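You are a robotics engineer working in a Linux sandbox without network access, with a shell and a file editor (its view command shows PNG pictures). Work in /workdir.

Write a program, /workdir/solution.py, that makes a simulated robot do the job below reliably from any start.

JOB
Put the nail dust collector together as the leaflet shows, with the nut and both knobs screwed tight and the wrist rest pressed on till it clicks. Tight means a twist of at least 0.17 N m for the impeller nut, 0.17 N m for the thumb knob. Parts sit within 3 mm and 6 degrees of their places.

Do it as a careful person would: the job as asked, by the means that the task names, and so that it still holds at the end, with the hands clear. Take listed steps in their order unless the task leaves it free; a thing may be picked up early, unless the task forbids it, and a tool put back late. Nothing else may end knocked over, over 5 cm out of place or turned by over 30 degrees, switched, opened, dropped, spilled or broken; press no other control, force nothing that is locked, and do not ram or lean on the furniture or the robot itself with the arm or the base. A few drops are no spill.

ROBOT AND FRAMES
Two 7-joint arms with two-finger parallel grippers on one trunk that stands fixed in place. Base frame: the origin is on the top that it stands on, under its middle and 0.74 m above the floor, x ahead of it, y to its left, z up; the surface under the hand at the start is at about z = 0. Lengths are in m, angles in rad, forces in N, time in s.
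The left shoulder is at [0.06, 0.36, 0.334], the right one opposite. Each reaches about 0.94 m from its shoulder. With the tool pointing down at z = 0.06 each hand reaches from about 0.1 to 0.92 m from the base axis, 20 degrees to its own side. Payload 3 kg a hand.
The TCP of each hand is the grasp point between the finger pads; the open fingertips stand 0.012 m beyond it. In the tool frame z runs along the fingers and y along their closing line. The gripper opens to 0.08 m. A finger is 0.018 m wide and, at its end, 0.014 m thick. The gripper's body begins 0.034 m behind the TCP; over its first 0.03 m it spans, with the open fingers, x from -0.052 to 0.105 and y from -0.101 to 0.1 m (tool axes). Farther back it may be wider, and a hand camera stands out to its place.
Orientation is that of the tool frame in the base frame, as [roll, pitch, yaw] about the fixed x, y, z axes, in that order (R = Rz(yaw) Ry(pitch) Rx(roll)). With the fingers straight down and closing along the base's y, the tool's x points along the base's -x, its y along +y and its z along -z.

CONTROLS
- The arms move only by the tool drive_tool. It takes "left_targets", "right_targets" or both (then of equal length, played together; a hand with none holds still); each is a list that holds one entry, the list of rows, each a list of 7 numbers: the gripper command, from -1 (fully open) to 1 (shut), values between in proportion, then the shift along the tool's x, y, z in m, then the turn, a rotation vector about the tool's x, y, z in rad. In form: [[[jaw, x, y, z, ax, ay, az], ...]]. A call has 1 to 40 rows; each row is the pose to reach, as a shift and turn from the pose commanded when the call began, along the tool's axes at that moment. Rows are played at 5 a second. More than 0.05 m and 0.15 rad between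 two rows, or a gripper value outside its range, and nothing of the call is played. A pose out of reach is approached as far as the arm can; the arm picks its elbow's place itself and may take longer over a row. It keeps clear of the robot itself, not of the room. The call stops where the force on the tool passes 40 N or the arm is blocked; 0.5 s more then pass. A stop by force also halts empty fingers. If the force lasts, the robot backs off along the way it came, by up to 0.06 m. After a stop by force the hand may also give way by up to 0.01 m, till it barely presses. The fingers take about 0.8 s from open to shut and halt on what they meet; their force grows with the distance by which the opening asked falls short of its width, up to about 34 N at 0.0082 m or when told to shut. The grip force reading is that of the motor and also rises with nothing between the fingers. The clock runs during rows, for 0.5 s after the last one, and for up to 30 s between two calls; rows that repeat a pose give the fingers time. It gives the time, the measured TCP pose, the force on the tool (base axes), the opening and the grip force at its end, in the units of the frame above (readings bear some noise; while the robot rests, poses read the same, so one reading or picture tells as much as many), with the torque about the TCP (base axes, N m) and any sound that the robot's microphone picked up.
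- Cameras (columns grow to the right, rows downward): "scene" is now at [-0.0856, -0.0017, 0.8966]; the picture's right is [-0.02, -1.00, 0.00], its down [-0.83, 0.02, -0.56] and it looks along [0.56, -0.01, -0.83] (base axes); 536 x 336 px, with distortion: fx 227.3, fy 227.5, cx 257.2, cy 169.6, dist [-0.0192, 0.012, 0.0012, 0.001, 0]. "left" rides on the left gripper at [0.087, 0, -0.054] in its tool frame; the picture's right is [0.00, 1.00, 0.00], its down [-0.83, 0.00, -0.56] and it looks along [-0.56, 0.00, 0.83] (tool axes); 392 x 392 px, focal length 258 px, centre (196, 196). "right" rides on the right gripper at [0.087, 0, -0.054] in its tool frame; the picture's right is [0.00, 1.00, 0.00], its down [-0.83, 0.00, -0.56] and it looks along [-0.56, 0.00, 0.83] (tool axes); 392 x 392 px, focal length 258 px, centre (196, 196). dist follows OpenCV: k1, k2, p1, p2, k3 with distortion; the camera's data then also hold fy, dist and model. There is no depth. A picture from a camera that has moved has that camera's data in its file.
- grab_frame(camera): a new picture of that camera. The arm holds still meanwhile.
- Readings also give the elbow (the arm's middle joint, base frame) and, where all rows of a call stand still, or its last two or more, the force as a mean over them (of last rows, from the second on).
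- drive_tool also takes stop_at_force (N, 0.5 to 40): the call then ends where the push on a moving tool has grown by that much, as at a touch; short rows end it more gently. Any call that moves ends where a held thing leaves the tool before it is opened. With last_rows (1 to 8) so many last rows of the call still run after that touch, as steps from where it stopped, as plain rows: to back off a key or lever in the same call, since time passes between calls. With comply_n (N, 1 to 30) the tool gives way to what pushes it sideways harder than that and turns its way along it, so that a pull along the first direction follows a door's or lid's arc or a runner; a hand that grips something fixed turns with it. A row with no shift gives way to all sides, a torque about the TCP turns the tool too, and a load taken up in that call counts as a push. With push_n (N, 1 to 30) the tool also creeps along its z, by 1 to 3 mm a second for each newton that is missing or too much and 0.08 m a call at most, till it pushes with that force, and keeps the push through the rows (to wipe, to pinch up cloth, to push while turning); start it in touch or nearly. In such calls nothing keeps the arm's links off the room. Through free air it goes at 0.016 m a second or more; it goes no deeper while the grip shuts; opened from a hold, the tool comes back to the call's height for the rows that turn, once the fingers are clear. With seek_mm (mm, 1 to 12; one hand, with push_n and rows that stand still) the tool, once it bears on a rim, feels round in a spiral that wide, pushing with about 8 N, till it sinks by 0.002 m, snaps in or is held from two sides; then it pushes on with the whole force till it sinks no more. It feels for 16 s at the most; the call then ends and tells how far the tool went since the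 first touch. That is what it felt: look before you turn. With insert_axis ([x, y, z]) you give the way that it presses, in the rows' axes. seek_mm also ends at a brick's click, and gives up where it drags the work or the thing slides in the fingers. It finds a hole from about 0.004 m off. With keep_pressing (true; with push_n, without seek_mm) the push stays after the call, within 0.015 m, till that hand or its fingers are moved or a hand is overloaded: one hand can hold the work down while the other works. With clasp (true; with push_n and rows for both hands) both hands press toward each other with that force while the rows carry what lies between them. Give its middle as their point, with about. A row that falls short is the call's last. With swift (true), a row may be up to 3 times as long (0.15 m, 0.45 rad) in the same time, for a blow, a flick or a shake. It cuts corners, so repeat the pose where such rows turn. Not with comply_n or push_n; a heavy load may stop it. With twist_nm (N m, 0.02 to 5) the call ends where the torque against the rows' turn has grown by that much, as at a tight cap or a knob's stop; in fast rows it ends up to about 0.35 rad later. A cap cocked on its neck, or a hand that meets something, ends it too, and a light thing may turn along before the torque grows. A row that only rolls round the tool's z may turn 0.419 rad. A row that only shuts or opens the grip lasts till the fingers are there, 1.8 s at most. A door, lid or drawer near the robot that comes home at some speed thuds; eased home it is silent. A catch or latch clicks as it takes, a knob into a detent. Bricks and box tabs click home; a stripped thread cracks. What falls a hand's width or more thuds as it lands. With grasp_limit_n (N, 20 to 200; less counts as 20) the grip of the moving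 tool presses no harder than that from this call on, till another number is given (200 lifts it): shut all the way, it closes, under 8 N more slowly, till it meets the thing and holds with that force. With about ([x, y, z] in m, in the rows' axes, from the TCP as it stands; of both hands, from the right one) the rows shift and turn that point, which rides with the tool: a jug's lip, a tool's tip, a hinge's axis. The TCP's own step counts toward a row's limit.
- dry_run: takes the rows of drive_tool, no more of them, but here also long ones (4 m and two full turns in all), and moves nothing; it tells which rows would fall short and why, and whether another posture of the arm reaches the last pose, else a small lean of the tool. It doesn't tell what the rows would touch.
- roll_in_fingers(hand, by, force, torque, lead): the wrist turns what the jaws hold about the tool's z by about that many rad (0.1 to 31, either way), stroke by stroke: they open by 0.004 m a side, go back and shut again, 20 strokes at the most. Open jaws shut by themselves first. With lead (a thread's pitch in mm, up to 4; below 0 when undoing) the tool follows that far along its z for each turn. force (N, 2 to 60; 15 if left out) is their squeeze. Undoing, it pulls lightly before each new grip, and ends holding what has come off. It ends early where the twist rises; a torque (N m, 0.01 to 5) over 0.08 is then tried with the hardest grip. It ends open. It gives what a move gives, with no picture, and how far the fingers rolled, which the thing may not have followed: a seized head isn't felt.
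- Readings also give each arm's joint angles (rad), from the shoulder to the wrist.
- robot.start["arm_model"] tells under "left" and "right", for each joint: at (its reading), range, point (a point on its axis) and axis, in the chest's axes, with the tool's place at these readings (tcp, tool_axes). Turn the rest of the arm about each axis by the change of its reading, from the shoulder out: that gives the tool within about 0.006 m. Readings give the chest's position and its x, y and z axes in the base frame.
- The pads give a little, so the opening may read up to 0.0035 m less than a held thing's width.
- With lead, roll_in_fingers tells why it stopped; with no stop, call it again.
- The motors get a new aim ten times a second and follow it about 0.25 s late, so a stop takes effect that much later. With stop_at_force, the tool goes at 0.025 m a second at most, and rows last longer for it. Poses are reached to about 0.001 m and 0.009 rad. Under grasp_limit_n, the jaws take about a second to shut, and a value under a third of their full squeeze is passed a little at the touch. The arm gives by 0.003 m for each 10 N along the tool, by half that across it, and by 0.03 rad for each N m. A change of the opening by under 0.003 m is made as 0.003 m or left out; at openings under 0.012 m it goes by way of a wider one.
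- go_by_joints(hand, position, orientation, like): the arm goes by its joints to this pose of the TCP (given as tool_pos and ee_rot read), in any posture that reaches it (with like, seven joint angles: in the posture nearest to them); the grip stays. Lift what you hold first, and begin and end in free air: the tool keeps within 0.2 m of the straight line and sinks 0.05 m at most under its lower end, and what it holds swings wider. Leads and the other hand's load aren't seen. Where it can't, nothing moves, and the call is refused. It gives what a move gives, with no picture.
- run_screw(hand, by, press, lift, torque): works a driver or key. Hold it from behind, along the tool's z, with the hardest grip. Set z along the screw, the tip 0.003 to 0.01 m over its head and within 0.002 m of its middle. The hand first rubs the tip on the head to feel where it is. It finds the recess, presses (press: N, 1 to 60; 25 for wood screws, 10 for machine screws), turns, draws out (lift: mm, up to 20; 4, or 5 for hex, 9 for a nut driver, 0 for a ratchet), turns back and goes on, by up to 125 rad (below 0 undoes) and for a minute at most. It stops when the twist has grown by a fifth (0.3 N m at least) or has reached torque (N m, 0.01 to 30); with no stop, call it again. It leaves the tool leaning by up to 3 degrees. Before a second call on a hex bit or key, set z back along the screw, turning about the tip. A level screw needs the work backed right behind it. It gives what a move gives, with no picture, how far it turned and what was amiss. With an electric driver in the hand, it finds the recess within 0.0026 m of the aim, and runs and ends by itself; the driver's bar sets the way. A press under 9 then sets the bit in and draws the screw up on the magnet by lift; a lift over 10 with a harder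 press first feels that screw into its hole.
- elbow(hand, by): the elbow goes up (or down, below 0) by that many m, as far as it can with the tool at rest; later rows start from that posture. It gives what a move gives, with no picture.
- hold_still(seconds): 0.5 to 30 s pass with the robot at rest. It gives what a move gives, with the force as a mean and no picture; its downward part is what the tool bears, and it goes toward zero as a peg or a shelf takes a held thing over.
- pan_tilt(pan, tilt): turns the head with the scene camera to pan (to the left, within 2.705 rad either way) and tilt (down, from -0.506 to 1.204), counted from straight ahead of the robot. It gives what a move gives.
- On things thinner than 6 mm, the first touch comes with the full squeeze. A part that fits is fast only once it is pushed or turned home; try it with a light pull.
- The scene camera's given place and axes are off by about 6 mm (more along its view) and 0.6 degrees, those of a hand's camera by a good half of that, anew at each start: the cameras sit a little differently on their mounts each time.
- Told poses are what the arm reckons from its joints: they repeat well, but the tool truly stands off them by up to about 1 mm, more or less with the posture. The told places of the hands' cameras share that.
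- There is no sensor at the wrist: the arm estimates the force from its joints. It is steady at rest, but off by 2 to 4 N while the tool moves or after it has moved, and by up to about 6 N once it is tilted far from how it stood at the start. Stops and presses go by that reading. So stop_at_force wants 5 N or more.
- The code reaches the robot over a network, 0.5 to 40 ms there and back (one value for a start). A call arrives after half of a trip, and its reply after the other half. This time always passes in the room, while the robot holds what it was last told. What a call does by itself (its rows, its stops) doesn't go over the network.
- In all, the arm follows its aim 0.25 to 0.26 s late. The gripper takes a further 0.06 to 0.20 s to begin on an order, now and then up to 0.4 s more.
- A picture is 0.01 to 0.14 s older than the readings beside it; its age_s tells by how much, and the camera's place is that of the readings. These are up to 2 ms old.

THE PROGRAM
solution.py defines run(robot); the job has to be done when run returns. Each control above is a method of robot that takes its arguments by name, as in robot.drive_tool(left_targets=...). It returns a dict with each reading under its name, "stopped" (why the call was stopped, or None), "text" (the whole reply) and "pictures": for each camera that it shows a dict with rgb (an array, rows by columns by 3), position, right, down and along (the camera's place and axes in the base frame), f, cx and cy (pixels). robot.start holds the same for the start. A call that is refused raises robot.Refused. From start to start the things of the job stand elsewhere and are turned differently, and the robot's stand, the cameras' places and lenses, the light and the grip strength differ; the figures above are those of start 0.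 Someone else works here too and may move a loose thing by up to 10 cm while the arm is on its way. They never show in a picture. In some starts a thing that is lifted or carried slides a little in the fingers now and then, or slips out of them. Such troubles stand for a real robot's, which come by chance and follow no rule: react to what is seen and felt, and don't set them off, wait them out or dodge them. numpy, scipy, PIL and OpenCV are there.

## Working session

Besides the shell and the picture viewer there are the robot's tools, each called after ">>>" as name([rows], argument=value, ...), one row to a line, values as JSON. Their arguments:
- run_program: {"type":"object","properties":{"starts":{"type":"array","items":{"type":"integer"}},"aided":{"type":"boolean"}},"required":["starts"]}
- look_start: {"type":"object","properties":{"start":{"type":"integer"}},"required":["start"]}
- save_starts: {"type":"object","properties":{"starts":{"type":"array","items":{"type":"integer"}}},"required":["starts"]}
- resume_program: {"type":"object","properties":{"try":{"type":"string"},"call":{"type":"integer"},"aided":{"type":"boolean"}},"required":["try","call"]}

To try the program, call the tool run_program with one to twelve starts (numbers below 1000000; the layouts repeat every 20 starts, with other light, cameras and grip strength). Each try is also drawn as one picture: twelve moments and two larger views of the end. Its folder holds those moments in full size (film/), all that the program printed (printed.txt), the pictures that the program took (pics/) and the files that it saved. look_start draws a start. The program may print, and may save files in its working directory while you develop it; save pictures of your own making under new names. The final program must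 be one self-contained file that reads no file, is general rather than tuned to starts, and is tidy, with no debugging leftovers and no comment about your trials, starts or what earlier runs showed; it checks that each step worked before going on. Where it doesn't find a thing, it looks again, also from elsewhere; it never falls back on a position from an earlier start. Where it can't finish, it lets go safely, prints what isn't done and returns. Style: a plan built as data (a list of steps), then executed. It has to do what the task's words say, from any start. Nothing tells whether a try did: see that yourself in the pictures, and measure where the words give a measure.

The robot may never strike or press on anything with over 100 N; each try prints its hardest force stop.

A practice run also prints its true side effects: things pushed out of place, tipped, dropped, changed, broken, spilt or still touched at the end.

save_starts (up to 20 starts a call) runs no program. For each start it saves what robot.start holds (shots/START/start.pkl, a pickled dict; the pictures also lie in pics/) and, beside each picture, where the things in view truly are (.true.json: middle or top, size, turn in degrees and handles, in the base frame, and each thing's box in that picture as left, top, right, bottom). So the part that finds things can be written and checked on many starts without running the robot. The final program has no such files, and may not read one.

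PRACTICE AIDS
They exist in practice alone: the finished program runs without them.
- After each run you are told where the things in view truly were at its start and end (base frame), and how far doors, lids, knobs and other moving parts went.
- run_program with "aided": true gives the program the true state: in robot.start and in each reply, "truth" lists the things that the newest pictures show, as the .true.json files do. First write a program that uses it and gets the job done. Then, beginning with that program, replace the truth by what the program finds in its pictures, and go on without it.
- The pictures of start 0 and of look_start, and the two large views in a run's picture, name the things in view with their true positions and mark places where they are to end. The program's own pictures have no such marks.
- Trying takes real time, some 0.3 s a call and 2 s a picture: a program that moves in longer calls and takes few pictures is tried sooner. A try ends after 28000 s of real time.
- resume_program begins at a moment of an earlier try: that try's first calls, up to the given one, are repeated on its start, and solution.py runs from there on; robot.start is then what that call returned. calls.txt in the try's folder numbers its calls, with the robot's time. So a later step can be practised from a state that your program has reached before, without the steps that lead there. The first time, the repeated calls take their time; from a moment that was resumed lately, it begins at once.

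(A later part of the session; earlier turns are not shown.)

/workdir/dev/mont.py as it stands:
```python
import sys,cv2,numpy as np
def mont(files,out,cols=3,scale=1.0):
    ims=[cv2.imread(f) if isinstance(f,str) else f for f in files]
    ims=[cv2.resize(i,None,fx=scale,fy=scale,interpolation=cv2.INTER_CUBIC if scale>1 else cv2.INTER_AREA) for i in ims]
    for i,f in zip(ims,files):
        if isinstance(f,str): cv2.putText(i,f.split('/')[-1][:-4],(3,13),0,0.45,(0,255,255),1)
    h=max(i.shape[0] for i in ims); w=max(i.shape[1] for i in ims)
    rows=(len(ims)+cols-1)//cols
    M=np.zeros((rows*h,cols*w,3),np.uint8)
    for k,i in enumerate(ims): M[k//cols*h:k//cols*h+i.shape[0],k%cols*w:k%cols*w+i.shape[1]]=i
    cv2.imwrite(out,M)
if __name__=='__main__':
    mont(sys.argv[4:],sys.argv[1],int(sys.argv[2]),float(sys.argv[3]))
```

```bash
cd /workdir; sed -n 300,700p src/5_job.py; cat dev/layer.py dev/tumble.py dev/build.sh
```

```text
        for place in places:
            options = self.placings(arm, load, place, load.kind.grip.opening, ALL_ROUND)
            choice = self.choose(arm, options, self.things())
            if choice:
                return choice

    def grips(self, kind, pinch, leans):
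        banks = (0, 0.2, -0.2) if kind.turns else [0]
        return [Grip(pinch, *way) for way in
                itertools.product(leans, banks, set(np.linspace(-1, 1, 5) * pinch.slack))]

    def plan_grasp(self, arm, part):
        """The best way to take a part: the tool's pose, and the part's spin and the grip."""
        kind, options = part.kind, []

        @lru_cache(maxsize=None)
        def usable(grip):
            load = Thing(kind, inv(grip.pose))
            if not kind.small and Thing(hand(round(grip.opening)), np.eye(4)).gap(load) < 0.5:
                return False
            if grip.pinch is not kind.grip.pinch:
                return bool(self.plan_passing(arm, load, grip.pinch.width))
            return grip.lean == 0 or bool(self.shelving(arm, load))

        for pinch in kind.pinches:
            for grip, spin in itertools.product(self.grips(kind, pinch, LEANS), kind.spins):
                pose = part.pose @ spin @ grip.pose
                if tilt(pose @ DOWN) < 0.85:
                    cost = (4 * tilt(pose @ DOWN) + 3 * abs(pose[2, 1]) + 15 * abs(grip.bank)
                            + 0.06 * abs(grip.along) + 0.2 * abs(arm.roll(pose) - arm.last_joint)
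                            + (3 * (grip.lean != 0) + 4 * abs(grip.lean)
                               if pinch is kind.grip.pinch else 12))
                    options.append((cost, pose, grip.opening, (spin, grip)))
        return self.choose(arm, options, self.things(but=part), lambda note: usable(note[1]))

    def pick(self, arm, part, views, spin, grip):
        """Take a part up with one of its grips."""
        kind, others, upright = part.kind, self.things(but=part), tilt(part.pose) < 1e-3
        arm.open_to(grip.opening + 30)
        self.travel(arm, part.pose @ spin @ grip.pose @ shift(z=-40), but=part)
        last = arm.look()
        part = fit(part, [*views, last], others, UPRIGHT if upright else FREE, FINE)
        if fit(part, [last], others, reaches=()).support < 0.6 * SEEN:
            raise Setback(f'the {kind.name} is not where it was')
        self.reach_round(arm, part, part.pose @ spin @ grip.pose, grip.opening)
        self.grasp(arm, Thing(kind, part.pose @ spin), grip)
        self.lift(arm, part)

    def reach_round(self, arm, part, pose, opening):
        """Bring the open fingers round a part from just above it."""
        arm.open_to(opening)
        if arm.creep(pose, pose[:3, 2], gaps=(20, 9, 4, 0)):
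            if norm(arm.pose[:3, 3] - pose[:3, 3]) > 5:
                raise Setback(f'the fingers met something on their way to the {part.kind.name}')
            arm.move(arm.aim @ shift(z=-1.5))

    def grasp(self, arm, part, grip):
        """Shut the fingers on a part and reckon how it lies between them."""
        arm.shut()
        if abs(arm.opening - (grip.pinch.width - 1)) > 2.5:
            arm.open_to(grip.opening)
            raise Setback(f'the fingers did not close on the {part.kind.name} as they should')
        pads = inv(arm.pose) @ part.pose @ grip.pads
        pads = shift(pads[0, 3], 0, pads[2, 3]) @ turn(y=np.arctan2(pads[0, 2], pads[2, 2]))
        arm.load, arm.width = Thing(part.kind, pads @ inv(grip.pads)), arm.opening

    def lift(self, arm, part):
        arm.home, arm.lost_at = arm.pose, None
        self.loose = [thing for thing in self.loose if part.distance(thing.middle) > 8]
        arm.move(shift(z=30) @ arm.aim)

    def move_clear(self, arm, part):
        """Take a hemmed-in nut or knob anyhow and lay it in the open; gives it as it lies there."""
        heights = apply(part.pose, part.kind.shape.points)[:, 2]
        foot = shift(*part.middle[:2], heights.min()) @ turn(z=heading(self.housing.pose))
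        options = []
        for spin, lean, aside, tips in itertools.product(
                ALL_ROUND, LEANS[:7], (0, 4, -4), np.arange(3, np.ptp(heights) - 7, 4)):
            pads = shift(aside, 0, tips + 8 * np.cos(lean) + 9 * abs(np.sin(lean)))
            grip = spin @ pads @ DOWN @ turn(y=lean) @ shift(z=-4)
            options.append((2 * abs(lean) + (abs(aside) + tips) / 4, foot @ grip, 46, grip))
        choice = self.choose(arm, options, self.things(but=part))
        if choice is None:
            raise Setback(f'there is no room to grip the {part.kind.name}')
        pose, grip = choice
        options = [option for place in self.open_places(part.kind, part.middle) for option in
                   self.placings(arm, Thing(SMALL, inv(grip)), place, 46, ALL_ROUND)]
        choice = self.choose(arm, options, self.things(but=part))
        if choice is None:
            raise Setback(f'there is no room to lay the {part.kind.name} down')
        self.travel(arm, pose @ shift(z=-45), but=part)
        self.reach_round(arm, part, pose, 46)
        arm.shut()
        if arm.opening < 8:
            raise Setback(f'the {part.kind.name} is not where it was')
        arm.load, arm.width = Thing(part.kind, inv(arm.pose) @ part.pose), arm.opening
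        self.lift(arm, part)
        arm.home, place = choice
        self.put_down(arm)
        return Thing(SMALL, place)

    def put_down(self, arm):
        """Lower the load at its home till it stands, and let go."""
        self.travel(arm, shift(z=30) @ arm.home)
        arm.feel(shift(z=-12) @ arm.home)
        arm.move(shift(z=0.5) @ arm.aim)
        arm.open_to(arm.opening + PLAY)
        arm.move(arm.aim @ shift(z=-40))

    def plan_passing(self, giver, load, opening):
        """The giver's pose for passing a load, and the taker's with the spin and grip; or None."""
        taker, kind = self.other(giver), load.kind
        place = shift(560, 0, 200) @ turn(x=-taker.sign * np.pi / 2)
        options = [(cost + 2 * tilt(pose @ DOWN) + 2 * (1 - pose[2, 0]), pose, opening, pose)
                   for cost, pose, *_ in self.placings(giver, load, place, opening, ALL_ROUND)]
        grips = self.grips(kind, kind.grip.pinch, LEANS[:5])

        def taking(giving):
            ways = [(giving @ load.pose @ spin @ grip.pose @ shift(z=-1.5), spin, grip)
                    for grip in grips if not grip.bank for spin in kind.spins]
            return self.choose(
                taker, [(abs(grip.lean) + 0.02 * abs(grip.along)
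                         + 0.3 * abs(taker.roll(pose) - np.mean(taker.roll_range)),
                         pose, grip.opening + 6, (spin, grip)) for pose, spin, grip in ways],
                self.things() + [Thing(hand(round(opening)), giving)])

        choice = self.choose(giver, options, self.things(), taking)
        return choice and (choice[0], taking(choice[0])[1])

    def hand_over(self, giver):
        """Pass a part to the other hand, which takes it as it is fitted; gives that arm."""
        taker, kind = self.other(giver), giver.load.kind
        plan = self.plan_passing(giver, giver.load, giver.opening)
        if plan is None:
            raise Setback(f'there is no room to hand the {kind.name} over')
        giving, (spin, grip) = plan
        self.travel(giver, giving)
        giver.check_load()
        part = Thing(kind, giver.pose @ giver.load.pose @ spin)
        pose = part.pose @ grip.pose @ shift(z=-1.5)
        taker.open_to(grip.opening + 6)
        self.travel(taker, pose @ shift(z=-120))
        try:
            taker.move(pose @ shift(z=-30))
            if taker.creep(pose, pose[:3, 2]) and norm(taker.pose[:3, 3] - pose[:3, 3]) > 3:
                raise Setback(f'the hands met while passing the {kind.name}')
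            self.grasp(taker, part, grip)
        except Setback:
            taker.move(pose @ shift(z=-120))
            self.park(taker)
            raise
        taker.home = None
        giver.open_to(giver.opening + 2 * PLAY)
        giver.move(giver.aim @ shift(z=-100))
        self.park(giver)
        return taker

    def stand_up(self, arm):
        """Stand the part that an arm holds upright in a free place; gives it as it stands."""
        kind, choice = arm.load.kind, self.shelving(arm, arm.load)
        if choice is None:
            raise Setback(f'there is no room to stand the {kind.name} up')
        arm.home, place = choice
        self.put_down(arm)
        return Thing(SMALL if kind.small else kind, place)

    def fetch(self, kind):
        """Gives the arm that holds a part of this kind ready to go on."""
        hint = None
        for _ in range(4):
            arm, part, views = self.find(kind, hint)
            choice = self.plan_grasp(arm, part)
            if choice is None and not kind.small:
                raise Setback(f'there is no room to grip the {kind.name}')
            if choice is None:
                hint = self.move_clear(arm, part)
                continue
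            spin, grip = choice[1]
            self.pick(arm, part, views, spin, grip)
            if grip.pinch is not kind.grip.pinch:
                arm = self.hand_over(arm)
            elif grip.lean == 0 and (tilt(part.pose) < 1e-3 or not kind.small):
                return arm
            hint = self.stand_up(arm)
        raise Setback(f'the {kind.name} will not stand upright')

    def let_go(self):
        """Put down whatever is held, and take the hands out of the way."""
        for arm in sorted(self.arms.values(), key=lambda arm: arm.load is not None):
            for attempt in range(4):
                try:
                    arm.back_off()
                    if attempt > 1:
                        arm.untangle()
                    if arm.load and arm.home is None:
                        self.stand_up(arm)
                    elif arm.load:
                        self.put_down(arm)
                    self.park(arm)
                    break
                except Setback as setback:
                    print(f'while letting go: {setback}')


# ---------------------------------------------------------------- fitting the parts

class Assembly(Handler):
    """Setting the parts on their seats, making them fast and checking them."""

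    def __init__(self, robot):
        super().__init__(robot)
        self.calibrated = False
        self.outlooks = itertools.cycle(STATIONS)
        self.offered = False        # whether the part of the step in hand has been over its seat

    def insert(self, arm, step):
        """Set the load on its seat and let go; gives the part as it then stands."""
        kind, depth, self.offered = step.kind, step.entry - step.rests, True
        place = self.housing.pose @ shift(*step.seat[:2], step.rests + 2)
        options = self.placings(arm, arm.load, place, arm.opening + 8, kind.spins)
        choice = self.choose(arm, options, self.things())
        if choice is None:
            raise Setback(f'there is no room to set the {kind.name} on its seat')
        seat = inv(self.housing.pose) @ shift(z=-2) @ choice[0] @ arm.load.pose

        def holding(x=0.0, y=0.0, z=0.0):
            """The pose of the tool that has the load this far off its seat."""
            return shift(x, y, z) @ self.housing.pose @ seat @ inv(arm.load.pose)

        def off_seat():
            return arm.pose[:3, 3] - holding()[:3, 3]

        self.travel(arm, holding(z=depth + 20))
        view = arm.check_load()
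        if fit(self.housing, [view], self.assembled(), reaches=()).support < 0.7 * SEEN:
            self.sight(arm)
            self.travel(arm, holding(z=depth + 20))
        offsets = np.mgrid[-3:3.1:0.2, -3:3.1:0.2].reshape(2, -1).T
        chances, gaps = np.exp(-norm(offsets, axis=1) ** 2 / 2), (10, 6, 3, 1, 0)
        sunk = min(depth / 2, 5)
        for _ in range(24):
            touched = (arm.creep(holding(*offsets[chances.argmax()], depth + 1.5), (0, 0, -1), gaps)
                       or arm.feel(shift(z=-9 - off_seat()[2]) @ arm.aim, step=1.5))
            if off_seat()[2] > sunk:
                arm.check_load()
            *aside, height = off_seat()
            if not touched or height < -4:
                raise Setback(f'the {kind.name} missed its seat')
            if height <= sunk:
                part = Thing(kind, arm.pose @ arm.load.pose)
                arm.open_to(arm.opening + 8)
                return part
            chances *= 1 - 0.85 * np.exp(-(norm(offsets - aside, axis=1) / 0.65) ** 4)
            arm.move(shift(z=max(depth + 4.5 - height, 7)) @ arm.aim)
            gaps = (2, 1, 0)
        raise Setback(f'the {kind.name} does not find its seat')

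    def look_at_seat(self, arm, step):
        """Gives the step's part if it is seen to have entered its seat, else None."""
        kind = step.kind
        arm.back_off()
        arm.open_to(80)
        views, others = self.sight(arm), self.things()
        guesses = [Thing(kind, self.housing.pose @ shift(*step.seat[:2], height))
                   for height in (step.seat[2], step.rests, step.entry)]
        guesses = [way for guess in guesses for way in look_alikes(guess, kind)]
        part = best_fit(guesses, views, others, reaches=COARSE[1:])
        part = levelled(polished(part, views, others), views, others)
        off = inv(self.housing.pose @ shift(*step.seat)) @ part.pose
        in_line = (norm(apply(off, kind.shape.middle)[:2]) < 2.5 and tilt(off) < 0.1
                   and abs(heading(off)) * (kind.turns > 0) < 0.08)
        entered = step.seat[2] - 3 < part.pose[2, 3] < step.rests + 2
        return part if part.support > 0.9 * SEEN and in_line and entered else None

    def carry_out(self, step):
        """Do a step, going on from wherever it has come to."""
        if not self.calibrated:
            self.survey_for_parts(next(self.outlooks))
            for arm in self.arms.values():
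                self.calibrate(arm)
            self.calibrated = True
        part = None
        if self.offered:
            self.survey_for_parts(STATIONS[0])
            arm = self.arm_for(apply(self.housing.pose, step.seat))
            part = self.look_at_seat(arm, step)
        if part is None:
            arm = self.fetch(step.kind)
            part = self.insert(arm, step)
        if step.fasten:
            step.fasten(self, arm, step, part)
        part = self.look_at_seat(arm, step)
        if part is None or part.pose[2, 3] > step.seat[2] + 2:
            raise Setback(f'the {step.kind.name} does not sit as it should')
        self.fitted.append(Thing(step.kind, shift(*step.seat)))

    def begin(self, steps):
        """Make ready for the first of the steps that remain."""
        self.steps, self.offered, self.setbacks = steps, False, 0
        for arm in self.arms.values():
            arm.lost_at, arm.sounds = None, []


PITCH = 1.0                     # of the threads
TIGHT, FIRM = 0.2, 0.4          # N m; the twist that shows a screw is tight, and the most it gets
< truncated lines 306-317 >
...] - pose[:3, 3]) > 15:
        arm.open_to(kind.grip.opening)
        job.travel(arm, shift(z=30) @ pose)
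    if arm.creep(pose, (0, 0, -1), gaps=(0,)) and arm.pose[2, 3] > pose[2, 3] + 3:
        raise Setback(f'the fingers met something on their way to the {kind.name}')
    for turned in np.arange(0, 60, 12):
        if arm.roll_in_fingers(width, by=12, force=15, torque=TIGHT, lead=PITCH):
            arm.roll_in_fingers(width, by=1, force=60, torque=FIRM)
            return
        arm.move(grip_at(arm.aim[:2, 3], part.pose[2, 3] - PITCH * (turned + 12) / (2 * np.pi)))
    raise Setback(f'the {kind.name} does not get tight')


def press_home(job, arm, step, part):
    """Press on a part with shut fingers, harder and harder, till it clicks."""
    for along in (0, 35, -35):
        arm.back_off()
        arm.shut()
        top = job.housing.pose @ shift(*step.seat) @ shift(along, 0, 2 * step.kind.shape.middle[2])
        pose = min((top @ spin @ DOWN @ shift(z=-12) for spin in step.kind.spins),
                   key=lambda pose: abs(arm.roll(pose) - np.mean(arm.roll_range)))
        job.travel(arm, shift(z=18) @ pose)
        if not arm.feel(shift(z=-5) @ pose):
            raise Setback(f'the {step.kind.name} is not where it was')
        for force in (14, 20, 25, 30):
            arm.drive([arm.aim] * 8, push_n=force)
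            if any(word in sound for sound in arm.sounds for word in ('snap', 'click')):
                return
    raise Setback(f'the {step.kind.name} does not click')


# ---------------------------------------------------------------- the plan

@dataclass
class Step:
    name: str
    kind: Kind
    seat: tuple                 # where the part belongs, in the housing's frame
    entry: float                # the height at which it meets the rim of its seat
    rests: float                # the height at which it is let go, before it is made fast
    fasten: Optional[Callable] = None


PLAN = [
    Step('impeller on the shaft', IMPELLER, (0, 0, 16), entry=47, rests=16),
    Step('impeller nut tight', NUT, (0, 0, 36), entry=47, rests=42, fasten=screw_tight),
    Step('filter in its pocket', FILTER, (0, 0, 54), entry=60, rests=54),
    Step('grille over the studs', GRILLE, (0, 0, 60), entry=75, rests=60),
    Step('first knob tight', KNOB, (STUD, 0, 64), entry=75, rests=70, fasten=screw_tight),
    Step('second knob tight', KNOB, (-STUD, 0, 64), entry=75, rests=70, fasten=screw_tight),
    Step('wrist rest clicked on', REST, (0, PEG_Y, 60), entry=68, rests=62.5, fasten=press_home),
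]
TRIES = 8


def run(robot):
    job = Assembly(robot)
    for number, step in enumerate(PLAN):
        job.begin(PLAN[number:])
        while job.setbacks < TRIES:
            try:
                job.carry_out(step)
                break
            except Setback as setback:
                print(f'{step.name}: {setback}')
                job.setbacks += 1
                job.let_go()
        else:
            print('Not done: ' + ', '.join(step.name for step in PLAN[number:]))
            return
    job.let_go()
    print('The dust collector is put together.')


# ================= practice-only logging layer =================
import pickle as _pk, time as _time, traceback as _tb
np.set_printoptions(precision=2, suppress=True, linewidth=250)
_LOG = open('log.txt', 'w', buffering=1)
_S = dict(n=0, t=0, pics=0, truth={}, depth=0, eps=[], job=None)
def _log(*a): print(f"[{_S['n']:4} {_S['t']:6.1f}]", *a, file=_LOG)
def _p(T): return f"({T[0,3]:.1f} {T[1,3]:.1f} {T[2,3]:.1f} h{np.degrees(heading(T)):.1f} t{np.degrees(tilt(T)):.1f})"
def _th(t): return 'None' if t is None else f"{t.kind.name}{_p(t.pose)} mid{np.round(t.middle,1)} sup{t.support:.2f} sc{t.score:.2f}"
class _Robot:
    def __init__(s, r): s._r = r; s.start = r.start; s.Refused = r.Refused
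    def __getattr__(s, name):
        f = getattr(s._r, name)
        def call(**kw):
            _S['n'] += 1
            try: r = f(**kw)
            except s.Refused as e:
                _log('   REFUSED', name, str(e)[:300]); raise
            _S['t'] = r.get('t', _S['t'])
            if name == 'grab_frame':
                _S['pics'] += 1; _S['last_truth'] = r.get('truth') or []
                return r
            if name == 'dry_run':
                if 'every row' not in r['text']: _log('   DRY', r['text'][:260])
                return r
            _S['grip'] = max(r.get('right_grip_force', 0), _S.get('grip', 0))
            h = kw.get('hand') or ('left' if 'left_targets' in kw else 'right')
            extra = [l for l in r['text'].split('\n') if not l.startswith(('t:', 'left_', 'right_', 'chest', 'head', 'left joints', 'right joints'))]
            o = {k: v for k, v in kw.items() if 'targets' not in k and k != 'hand'}
            if h + '_tool_pos' in r:
                R = Rotation.from_euler('xyz', r[h + '_ee_rot']).as_matrix(); T = frame(1000 * np.array(r[h + '_tool_pos']), R)
                pred = _S['job'].arms[h].roll(T) if _S['job'] else 0
                _log(f"   {name[:5]} {h[0]} n{len(kw.get(h + '_targets', [[]])[0])} {o or ''} {_p(T @ DOWN)} f{r[h + '_ft_force']} m{r[h + '_moment']} w{1000 * r[h + '_gripper_width']:.1f} q5-7{r[h + '_joint angles'][4:]}~{pred:.2f} e{norm(_S['job'].arms[h].posture(T)[1] - 1000 * np.array(r[h + '_elbow'])):.0f}", ' | '.join(e[:(200 if name == 'drive_tool' else 400)] for e in extra))
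            return r
        return call
_vinit = View.__init__
def _view(s, picture, arm):
    _vinit(s, picture, arm); s.index = _S['pics']; s.call = _S['n']; s.tool = arm.pose; s.opening = arm.opening; s.truth = _S.get('last_truth')
    s.load = arm.load and (arm.load.kind.name, arm.load.pose)
View.__init__ = _view
def _pack(x):
    if isinstance(x, View): return dict(view=x.index, side=x.arm.side, tool=x.tool, opening=x.opening, mount=x.arm.mount, eye=x.arm.eye, load=x.load, own=np.array_equal(x.told, x.arm.eye), truth=x.truth)
    if isinstance(x, Thing): return dict(thing=x.kind.name, pose=x.pose, support=x.support, score=x.score, seen_from=x.seen_from)
    if isinstance(x, Kind): return dict(kind=x.name)
    if isinstance(x, Arm): return dict(arm=x.side, load=_pack(x.load))
    if isinstance(x, Step): return dict(step=PLAN.index(x))
    if isinstance(x, (list, tuple)): return [_pack(y) for y in x]
    return x if isinstance(x, (np.ndarray, float, int, str, bool, type(None))) else None
def _truth(kind):
    key = {'nut': 'impeller nut', 'knob': 'thumb knob', 'impeller': 'fan impeller', 'nut or knob': ' '}.get(kind.name, kind.name)
    return [(t['centre'], t['yaw'], t['tilt']) for t in _S.get('last_truth') or [] if key in t['name'] and 'board' not in t['name']]
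_fit, _best, _shade, _look = fit, best_fit, shade, Bench.look_round
def fit(guess, views, *a, **k):
    t = _fit(guess, views, *a, **k)
    if not _S['depth']: _log('  fit', [v.index for v in views], _th(t), 'truth', _truth(t.kind))
    return t
def best_fit(guesses, views, *a, **k):
    _S['depth'] += 1; t0 = _time.process_time()
    try: all_ = sorted((_fit(g, views, *a, **k) for g in guesses), key=lambda t: -t.score)
    finally: _S['depth'] -= 1
    t = all_[0]; rest = [x for x in all_ if norm(x.middle - t.middle) > 2 or abs(x.pose[:3, 2] @ t.pose[:3, 2]) < 0.97 or x.pose[:3, 2] @ t.pose[:3, 2] < 0 or (t.kind.turns and abs(x.pose[:3, 0] @ t.pose[:3, 0]) < 0.9)]
    if not _S.get('quiet'): _log('  best', [v.index for v in views], _th(t), '| next', rest and f'sup{rest[0].support:.2f} sc{rest[0].score:.0f} t{np.degrees(tilt(rest[0].pose)):.0f}', f'{_time.process_time() - t0:.1f}s', 'truth', _truth(t.kind))
    return t
def shade(t, *a):
    v = _shade(t, *a); _log('  shade', t.kind.name, np.round(t.middle), f'{v:.2f}'); return v
def _wrap(cls, name, show=None):
    f = getattr(cls, name)
    def g(s, *a, **k):
        _S['job'] = s; _log(name, *[getattr(x, 'side', None) or getattr(x, 'name', None) or (_th(x) if isinstance(x, Thing) else x.kind.name if isinstance(x, Step) else '') for x in a])
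        ep = dict(name=name, call=_S['n'], args=_pack(a), things=_pack(s.things()), fitted=_pack(s.fitted), first=_S['pics'] + 1)
        try:
            r = f(s, *a, **k); ep['result'] = _pack(r)
        except Setback as e:
            if not getattr(e, 'logged', 0): _log('SETBACK', e); e.logged = 1
            raise
        finally:
            ep['views'] = [v for v in _S.get('views', []) if v['view'] >= ep['first']]; _S['eps'].append(ep)
        if show: _log(' ->', name, show(s, a, r))
        return r
    setattr(cls, name, g)
_alook = Arm.look
def _armlook(s):
    v = _alook(s); _S.setdefault('views', []).append(_pack(v)); return v
Arm.look = _armlook
_wrap(Bench, 'survey', lambda s, a, r: '; '.join(f'{t.kind.name}{np.round(t.middle)} {t.score:.2f}' for t in s.loose + s.doubtful).replace('nut or knob', 'S'))
_wrap(Bench, 'calibrate', lambda s, a, r: f'{a[0].mount[:3,3]} {1000*rotvec(a[0].mount)}')
_wrap(Bench, 'identify', lambda s, a, r: _th(r))
_wrap(Bench, 'measure_housing')
_wrap(Assembly, 'pick', lambda s, a, r: f'load {_p(a[0].load.pose @ DOWN)} pinch {a[1].kind.pinches.index(a[4].pinch)} lean {np.degrees(a[4].lean):.0f} bank {a[4].bank} along {a[4].along}')
_acheck = Arm.check_load
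def _check(arm):
    was = arm.load.pose; _S['depth'] += 1; _S['quiet'] = 1
    try: v = _acheck(arm)
    finally: _S['depth'] -= 1; _S['quiet'] = 0
    T = [apply(inv(arm.pose), 1000 * np.array(t[0])) - arm.load.middle for t in _truth(arm.load.kind)]
    _log(' -> check_load', v.index, f'{arm.load.pose[2, 3] - was[2, 3]:+.1f}', _p(arm.load.pose @ DOWN), f'sup{arm.load.support:.2f}', *[f'trueoff {np.round(t, 1)}' for t in T if norm(t) < 30])
    return v
Arm.check_load = _check
_wrap(Assembly, 'insert', lambda s, a, r: f"{r.kind.name} after {_S['n'] - _S['eps'][-1]['call']} calls, off {(r.pose[:3, 3] - apply(s.housing.pose, [*a[1].seat[:2], a[1].rests])) @ a[0].pose[:3, :3]} grip {_S.get('grip')}")
_wrap(Assembly, 'look_at_seat', lambda s, a, r: _th(r))
for _n in ('move_clear', 'sight', 'hand_over', 'stand_up', 'put_down', 'carry_out', 'let_go'): _wrap(Assembly, _n)
_run = run
def run(robot):
    try: _run(_Robot(robot))
    except Exception:
        _log('CRASH', _tb.format_exc()); raise
    finally:
        _log('END cpu', _time.process_time()); _pk.dump(_S['eps'], open('episodes.pkl', 'wb'))


# ================= practice-only: drop parts over the housing again and again =================
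_I = dict(armed=False, drops=0, dice=None, seed=False)
_drive, _insert = Arm.drive, Assembly.insert
class _Done(Exception): pass
def _iinsert(s, arm, step):
    if _I['drops'] >= _I['want'] and step.kind.small: raise _Done
    _I['armed'] = _I['drops'] < _I['want']
    try: return _insert(s, arm, step)
    finally: _I['armed'] = False
def _idrive(arm, poses, **o):
    if arm.load and _I['armed'] and not o:
        job = _S['job']; r = min(arm.load.kind.shape.radius, 50) * 0.5
        near = [i for i, p in enumerate(poses) if job.housing.distance([*p[:2, 3], 30]) < r and norm(p[:2, 3] - arm.aim[:2, 3]) > 5]
        if near:
            _I['armed'] = False; _I['drops'] += 1; k = max(int(_I['dice'].choice(near[:4])), 1); _log('INJECT', arm.load.kind.name, poses[min(k, len(poses) - 1)][:3, 3])
            poses = (poses + poses[-1:])[:k + 1]
            rows = [[1.0 if i < k - 1 else float(max(1 - (arm.opening + 14) / 40, -1)), *(c[:3, 3] / 1000).tolist(), *rotvec(c).tolist()] for i, c in enumerate(inv(arm.aim) @ np.array(poses + poses[-1:]))]
            arm.robot.drive_tool(**{arm.side + '_targets': [rows]}); arm.aim = poses[-1]
            return _drive(arm, [arm.aim] * 2)
    return _drive(arm, poses, **o)
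Assembly.insert, Arm.drive = _iinsert, _idrive
_find = Handler.find
def _seeded(s, kind):
    views = s.survey_for_parts(STATIONS[0])
    key = {'nut': 'impeller nut', 'knob': 'thumb knob', 'impeller': 'fan impeller'}.get(kind.name, kind.name)
    T = [t for v in views for t in v.truth or [] if key in t['name'] and 'board' not in t['name']]
    if not T: raise Setback('no truth')
    t = min(T, key=lambda t: norm(1000 * np.array(t['centre'][:2]) - s.housing.middle[:2])); c = 1000 * np.array(t['centre'])
    _log('RESULT truth', kind.name, c, t['yaw'], t['tilt'], 'spotted', [(np.round(g.middle - c), round(float(g.score), 2)) for g in s.loose + s.doubtful if g.kind is (SMALL if kind.small else kind) and norm((g.middle - c)[:2]) < 90])
    s.loose = [g for g in s.loose if norm((g.middle - c)[:2]) > kind.shape.radius]
    arm = s.arm_for(c); s.sight(arm)
    close = s.look_round(arm, c + [*_I['dice'].normal(0, 0.1 * kind.shape.radius, 2), 0], 60 + 0.3 * kind.shape.radius)
    if not close: raise Setback('no look')
    G = [Thing(kind, shift(*c) @ turn(z=w) @ turn(y=np.radians(t['tilt'])) @ turn(z=q - w + np.radians(t['yaw']) * (1 if t['tilt'] < 90 else -1)) @ shift(*-kind.shape.middle))
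         for w in around(16) for q in (around(8)[:4] if kind.turns and t['tilt'] > 45 else [0])]
    others = s.things()
    part = levelled(polished(best_fit(G, close, others), close, others), close, others)
    _log('RESULT seeded', _th(part))
    _S['eps'].append(dict(name='seeded', call=_S['n'], things=_pack(others), fitted=_pack(s.fitted), survey=_pack(views), close=_pack(close), truth=t, result=_pack(part), lost=[a.lost_at for a in s.arms.values()], kinds=[x.kind.name for x in s.steps]))
    return arm, part, close
def _ifind(s, kind, hint=None):
    if hint is None and _I['drops'] and (not kind.small or s.setbacks): return _seeded(s, kind)
    return _find(s, kind, hint)
Handler.find = _ifind
def _tumble(robot):
    job = Assembly(robot)
    _I['dice'] = np.random.default_rng(int(abs(robot.start['left_tool_pos'][0]) * 1e4 + abs(robot.start['right_tool_pos'][1]) * 1e6))
    left = list(PLAN)
    for n, want in _ORDER:
        step = PLAN[n]; _I.update(drops=0, want=want)
        job.begin([step] + [s for s in left if s is not step])
        while job.setbacks < 2:
            before = _I['drops']
            try:
                job.carry_out(step); left.remove(step); _log('RESULT', step.kind.name, 'fitted after drops', _I['drops']); break
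            except _Done:
                _log('RESULT', step.kind.name, 'held after drops', _I['drops'])
                for a in job.arms.values():
                    if a.load: a.home = (job.shelving(a, Thing(IMPELLER, a.load.pose)) or [a.home])[0]
                job.let_go(); break
            except Setback as e:
                job.setbacks = 0 if _I['drops'] > before else job.setbacks + 1
                job.let_go()
                if _I['drops'] > before and _I['dice'].random() < 0.7: job.offered = False
        else: _log('RESULT', step.kind.name, 'FAILED after drops', _I['drops'])
    job.let_go()
_run = _tumble
_ORDER = [(0, 2), (1, 3), (2, 2), (3, 3), (4, 3)]
#!/bin/sh
# build.sh [extra files]: join the sources (and practice layers) into solution.py
cd /workdir && cat src/[0-9]_*.py "$@" > solution.py && python3 -m py_compile solution.py && wc -l solution.py
```

```bash
cd /workdir; cat dev/e2.py | head -70; cat dev/ed.py; sed -n 600,622p src/5_job.py
```

```text
exec(open('dev/drops.py').read())
def traits(view):
    light=np.log(view.rgb+30)
    grain=abs(light-cv2.GaussianBlur(light,(0,0),1.5)).mean(2)
    return cv2.GaussianBlur(np.dstack([light-np.median(light,(0,1)),GR*grain]),(0,0),BL)
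def change_map(kind,view,earlier):
    now,was=traits(view),traits(earlier); w=np.ones((WIN,WIN))
    change=norm(np.maximum(now-cv2.dilate(was,w),cv2.erode(was,w)-now).clip(0),axis=2)
    return cv2.GaussianBlur(view.free*np.tanh(change/TH)**2,(0,0),0.3*kind.shape.radius)
data=[]
for run in RUNS:
    lost=[l for l in open(f'runs/{run}/log.txt')]
    for L in losses(run):
        if not L['truth']: continue
        line=[l for l in lost if re.match(r'\[\s*%d .*   drive'%L['call'],l)][0]; at=np.array([float(x) for x in re.search(r'\((\S+) (\S+) (\S+) h',line).groups()])
        data.append((L,at,[view_of(run,d) for d in L['after']['views']],[view_of(run,d) for d in L['before']['views']]))
for GR,BL,WIN,TH in eval(sys.argv[1]):
    res={}
    for L,at,A,B in data:
        kind=L['kind']; c=1000*np.array(L['truth']['centre']); G=[]
        for a,b in zip(A,B):
            m=change_map(kind,a,b)
            for r,q in zip(*np.nonzero((m==cv2.dilate(m,np.ones((15,15))))&(m>0.1))):
                ray=a.camera[:3,:3]@[*((np.array([q,r])-a.centre)/a.focal),1]; eye=a.camera[:3,3]
                p=eye+ray*(c[2]-eye[2])/ray[2]; p40=eye+ray*(40-eye[2])/ray[2]
                G.append((m[r,q]*np.exp(-norm((p40-at)[:2])/150),m[r,q],norm(p-c)))
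        G.sort(reverse=True); tol=10+0.25*kind.shape.radius
        rank=next((i for i,g in enumerate(G) if g[2]<tol),9)
        res.setdefault(kind.name,[]).append((rank,G[rank][2] if rank<9 and G else 99,norm((c-at)[:2])))
        if len(sys.argv)>2 and rank>0: print(L['run'],L['call'],kind.name,c,L['truth']['tilt'],'fell',round(norm((c-at)[:2])),'rank',rank,np.round(G[:3],2).tolist())
    print(GR,BL,WIN,TH,*[f"{k}: n{len(v)} first {sum(r==0 for r,*_ in v)} top3 {sum(r<3 for r,*_ in v)} err {np.median([e for _,e,_ in v]):.0f};" for k,v in res.items()])
print({k:np.percentile([x[2] for x in v],[50,80,95]).round() for k,v in res.items()})
def sub(path, old, new, count=1):
    s=open(path).read(); assert s.count(old)>=1,(path,old); open(path,'w').write(s.replace(old,new,count))
def between(path, a, b, new):
    s=open(path).read(); i=s.index(a); j=s.index(b,i); open(path,'w').write(s[:i]+new+s[j:])
G='src/1_geometry.py'; T='src/2_things.py'; V='src/3_vision.py'; A='src/4_arm.py'; J='src/5_job.py'; L='dev/layer.py'
            arm.lost_at, arm.sounds = None, []


PITCH = 1.0                     # of the threads
TIGHT, FIRM = 0.2, 0.4          # N m; the twist that shows a screw is tight, and the most it gets


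def screw_tight(job, arm, step, part):
    """Turn a nut or knob down till the wrist feels it tight, and then give it a firm stroke."""
    kind, width = step.kind, step.kind.grip.pinch.width

    def grip_at(xy, height):
        upright = shift(*xy, max(height, step.seat[2] + 0.5)) @ turn(z=heading(arm.aim @ DOWN))
        return upright @ kind.grip.pose

    pose = grip_at(apply(part.pose, [0, 0, 5])[:2], part.pose[2, 3])
    if norm(arm.pose[:3, 3] - pose[:3, 3]) > 15:
        arm.open_to(kind.grip.opening)
        job.travel(arm, shift(z=30) @ pose)
    if arm.creep(pose, (0, 0, -1), gaps=(0,)) and arm.pose[2, 3] > pose[2, 3] + 3:
        raise Setback(f'the fingers met something on their way to the {kind.name}')
    for turned in np.arange(0, 60, 12):
        if arm.roll_in_fingers(width, by=12, force=15, torque=TIGHT, lead=PITCH):
```

```bash
cd /workdir; cat dev/drops.py dev/full.py dev/sm2.py
```

```text
"""Offline: the surveys before and after each loss of a part."""
exec(open('dev/full.py').read())
import re,functools
picture_files=functools.lru_cache(None)(picture_files)
KEY={'nut':'impeller nut','knob':'thumb knob','impeller':'fan impeller'}
def losses(run):
    eps=episodes(run); S=sorted((e for e in eps if e['name']=='survey' and len(e['views'])==3),key=lambda e:e['call'])
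    out=[]
    for l in open(f'runs/{run}/log.txt'):
        m=re.match(r'\[\s*(\d+).*SETBACK the (.*) slipped',l)
        if not m: continue
        n=int(m[1]); b=[e for e in S if e['call']<n]; a=[e for e in S if e['call']>=n]
        if not a: continue
        kind=KINDS[m[2]]; key=KEY.get(m[2],m[2])
        T=lambda e:{tuple(t['centre']):t for v in e['views'] for t in v['truth'] or [] if key in t['name'] and 'board' not in t['name']}
        tb,ta=T(b[-1]),T(a[0])
        new=[t for c,t in ta.items() if all(norm(np.subtract(c,d))>0.006 for d in tb)]
        starts=[int(re.match(r'\[\s*(\d+)',x)[1]) for x in open(f'runs/{run}/log.txt') if 'RESULT' in x and 'after drops' in x]; s0=max([x for x in starts if x<n],default=0); first=[e for e in S if e['call']>=s0][0 if s0 else 1]
        seeded=[e for e in eps if e['name']=='seeded' and e['call']>n]
        out.append(dict(run=run,call=n,kind=kind,before=first,after=a[0],truth=new[0] if new else None,seeded=seeded[0] if seeded and not kind.small else None))
    return out
RUNS=sorted(r.split('/')[-1] for r in glob.glob('runs/028_*'))
"""Offline: the whole program's namespace with a stand-in robot, and replay of logged episodes."""
import sys,json,glob,time,pickle,cv2,numpy as np
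sys.path.insert(0,'dev')
from mont import mont
np.set_printoptions(precision=2,suppress=True,linewidth=220)
exec(''.join(open(f).read() for f in sorted(glob.glob('src/[0-9]_*.py'))))
class Dummy:
    start=pickle.load(open('shots/0/start.pkl','rb'))
    Refused=KeyError
KINDS={k.name:k for k in (HOUSING,LEAFLET,IMPELLER,NUT,KNOB,SMALL,FILTER,GRILLE,REST)}
def thing(d): return Thing(KINDS[d['thing']],d['pose'],d['support'],d['score'],d.get('seen_from'))
def episodes(run): return pickle.load(open(f'runs/{run}/episodes.pkl','rb'))
def job_for(ep):
    job=Assembly(Dummy); T=[thing(d) for d in ep['things']]
    job.housing,job.leaflet=T[:2]; job.fitted=[thing(d) for d in ep.get('fitted',[])]; job.loose=T[2:len(T)-len(job.fitted)]
    return job
def picture_files(run): return sorted((f for f in glob.glob(f'runs/{run}/pics/*.png') if not f.split('/')[-1].startswith('000_')),key=lambda f:int(f.split('/')[-1].split('_')[0]))
def view_of(run,d,job=None):
    f=picture_files(run)[d['view']-1]; j=json.load(open(f[:-4]+'.json')); j['rgb']=cv2.imread(f)[...,::-1].copy()
    arm=Arm(Dummy,d['side']); arm.pose=arm.aim=d['tool']; arm.opening=d['opening']; arm.mount=d['mount']; arm.eyes=[d['eye']]
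    if d['load']: arm.load=Thing(KINDS[d['load'][0]],d['load'][1])
    v=View(j,arm); v.name=f; v.truth=d['truth']; v.index=d['view']; return v
def P(T): return f"({T[0,3]:.1f} {T[1,3]:.1f} {T[2,3]:.1f} h{np.degrees(heading(T)):.1f} t{np.degrees(tilt(T)):.1f})"
def overlay(v,things,S=2,crop=None,others=()):
    im=cv2.resize(v.rgb.clip(0,255).astype(np.uint8)[...,::-1],None,fx=S,fy=S,interpolation=cv2.INTER_CUBIC); im=(255*(im/255.)**0.8).astype(np.uint8)
    for c in cv2.findContours(cv2.resize(np.uint8(v.free),None,fx=S,fy=S),cv2.RETR_LIST,cv2.CHAIN_APPROX_SIMPLE)[0]: cv2.polylines(im,[c],True,(255,255,0),1)
    for t in things:
        Q,off,sl,cl=match(t,v,[o for o in others if o is not t],2)
        for q,o,c in zip((v.project(Q)+0.5)*S-0.5,off,cl):
            cv2.circle(im,(int(q[0]*16),int(q[1]*16)),14,(0,255,0) if abs(o)<1 and c>.5 else (0,0,255),-1,cv2.LINE_AA,4)
    if crop:
        c=(v.project(things[0].middle)*S).astype(int); h=crop*S//2; im=cv2.copyMakeBorder(im,h,h,h,h,0)[max(c[1],0):max(c[1],0)+2*h,max(c[0],0):max(c[0],0)+2*h]
    return im
import sys,re
# one line per step: compact story
for run in sys.argv[1:]:
    print('==',run); out=''
    for l in open(f'runs/{run}/log.txt'):
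        m=re.match(r'\[\s*(\d+)\s+([\d.]+)\] (.*)',l)
        if not m: continue
        n,x=int(m[1]),m[3]; s=None
        if x.startswith('INJECT'): s='|DROP'
        elif x.startswith('SETBACK') and 'slipped' in x: s='' if out.endswith('|DROP') else f'!slip@{n}'
        elif x.startswith('SETBACK'): s=f'!{n}<{x[8:52].replace("the ","")}>'
        elif x.startswith('RESULT truth'): s='T'
        elif x.startswith(('RESULT seeded',' -> identify')):
            k=re.search(r'([a-z]+)\((\S+) (\S+) (\S+) h(\S+) t(\S+)\).*sup(\S+)',x); s=f'{k[1][:3]}(z{float(k[4]):.0f} t{float(k[6]):.0f} s{k[7][1:]})' if k else 'none'
        elif x.startswith(' -> pick'):
            k=re.search(r'pinch (\d) lean (\S+) bank (\S+)',x); s='pick'+(k[1] if k[1]!='0' else '')+(f'L{k[2]}' if float(k[2]) else '')+('B' if float(k[3]) else '')
        elif x.startswith(('hand_over','stand_up','move_clear')): s=x.split()[0].split('_')[0]
        elif x.startswith(' -> insert'): s='ins'+re.search(r'after (\d+)',x)[1]
        elif x.startswith('CRASH'): s='CRASH'
        elif x.startswith('RESULT'): print(f'{n:5}',x.split()[1][:4],x.split()[-4],':',out); out=''
        elif x.startswith(' -> look_at_seat') and 'None' not in x: s='OK'
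        if s: out+=' '+s
    if out: print('     ',out)
```

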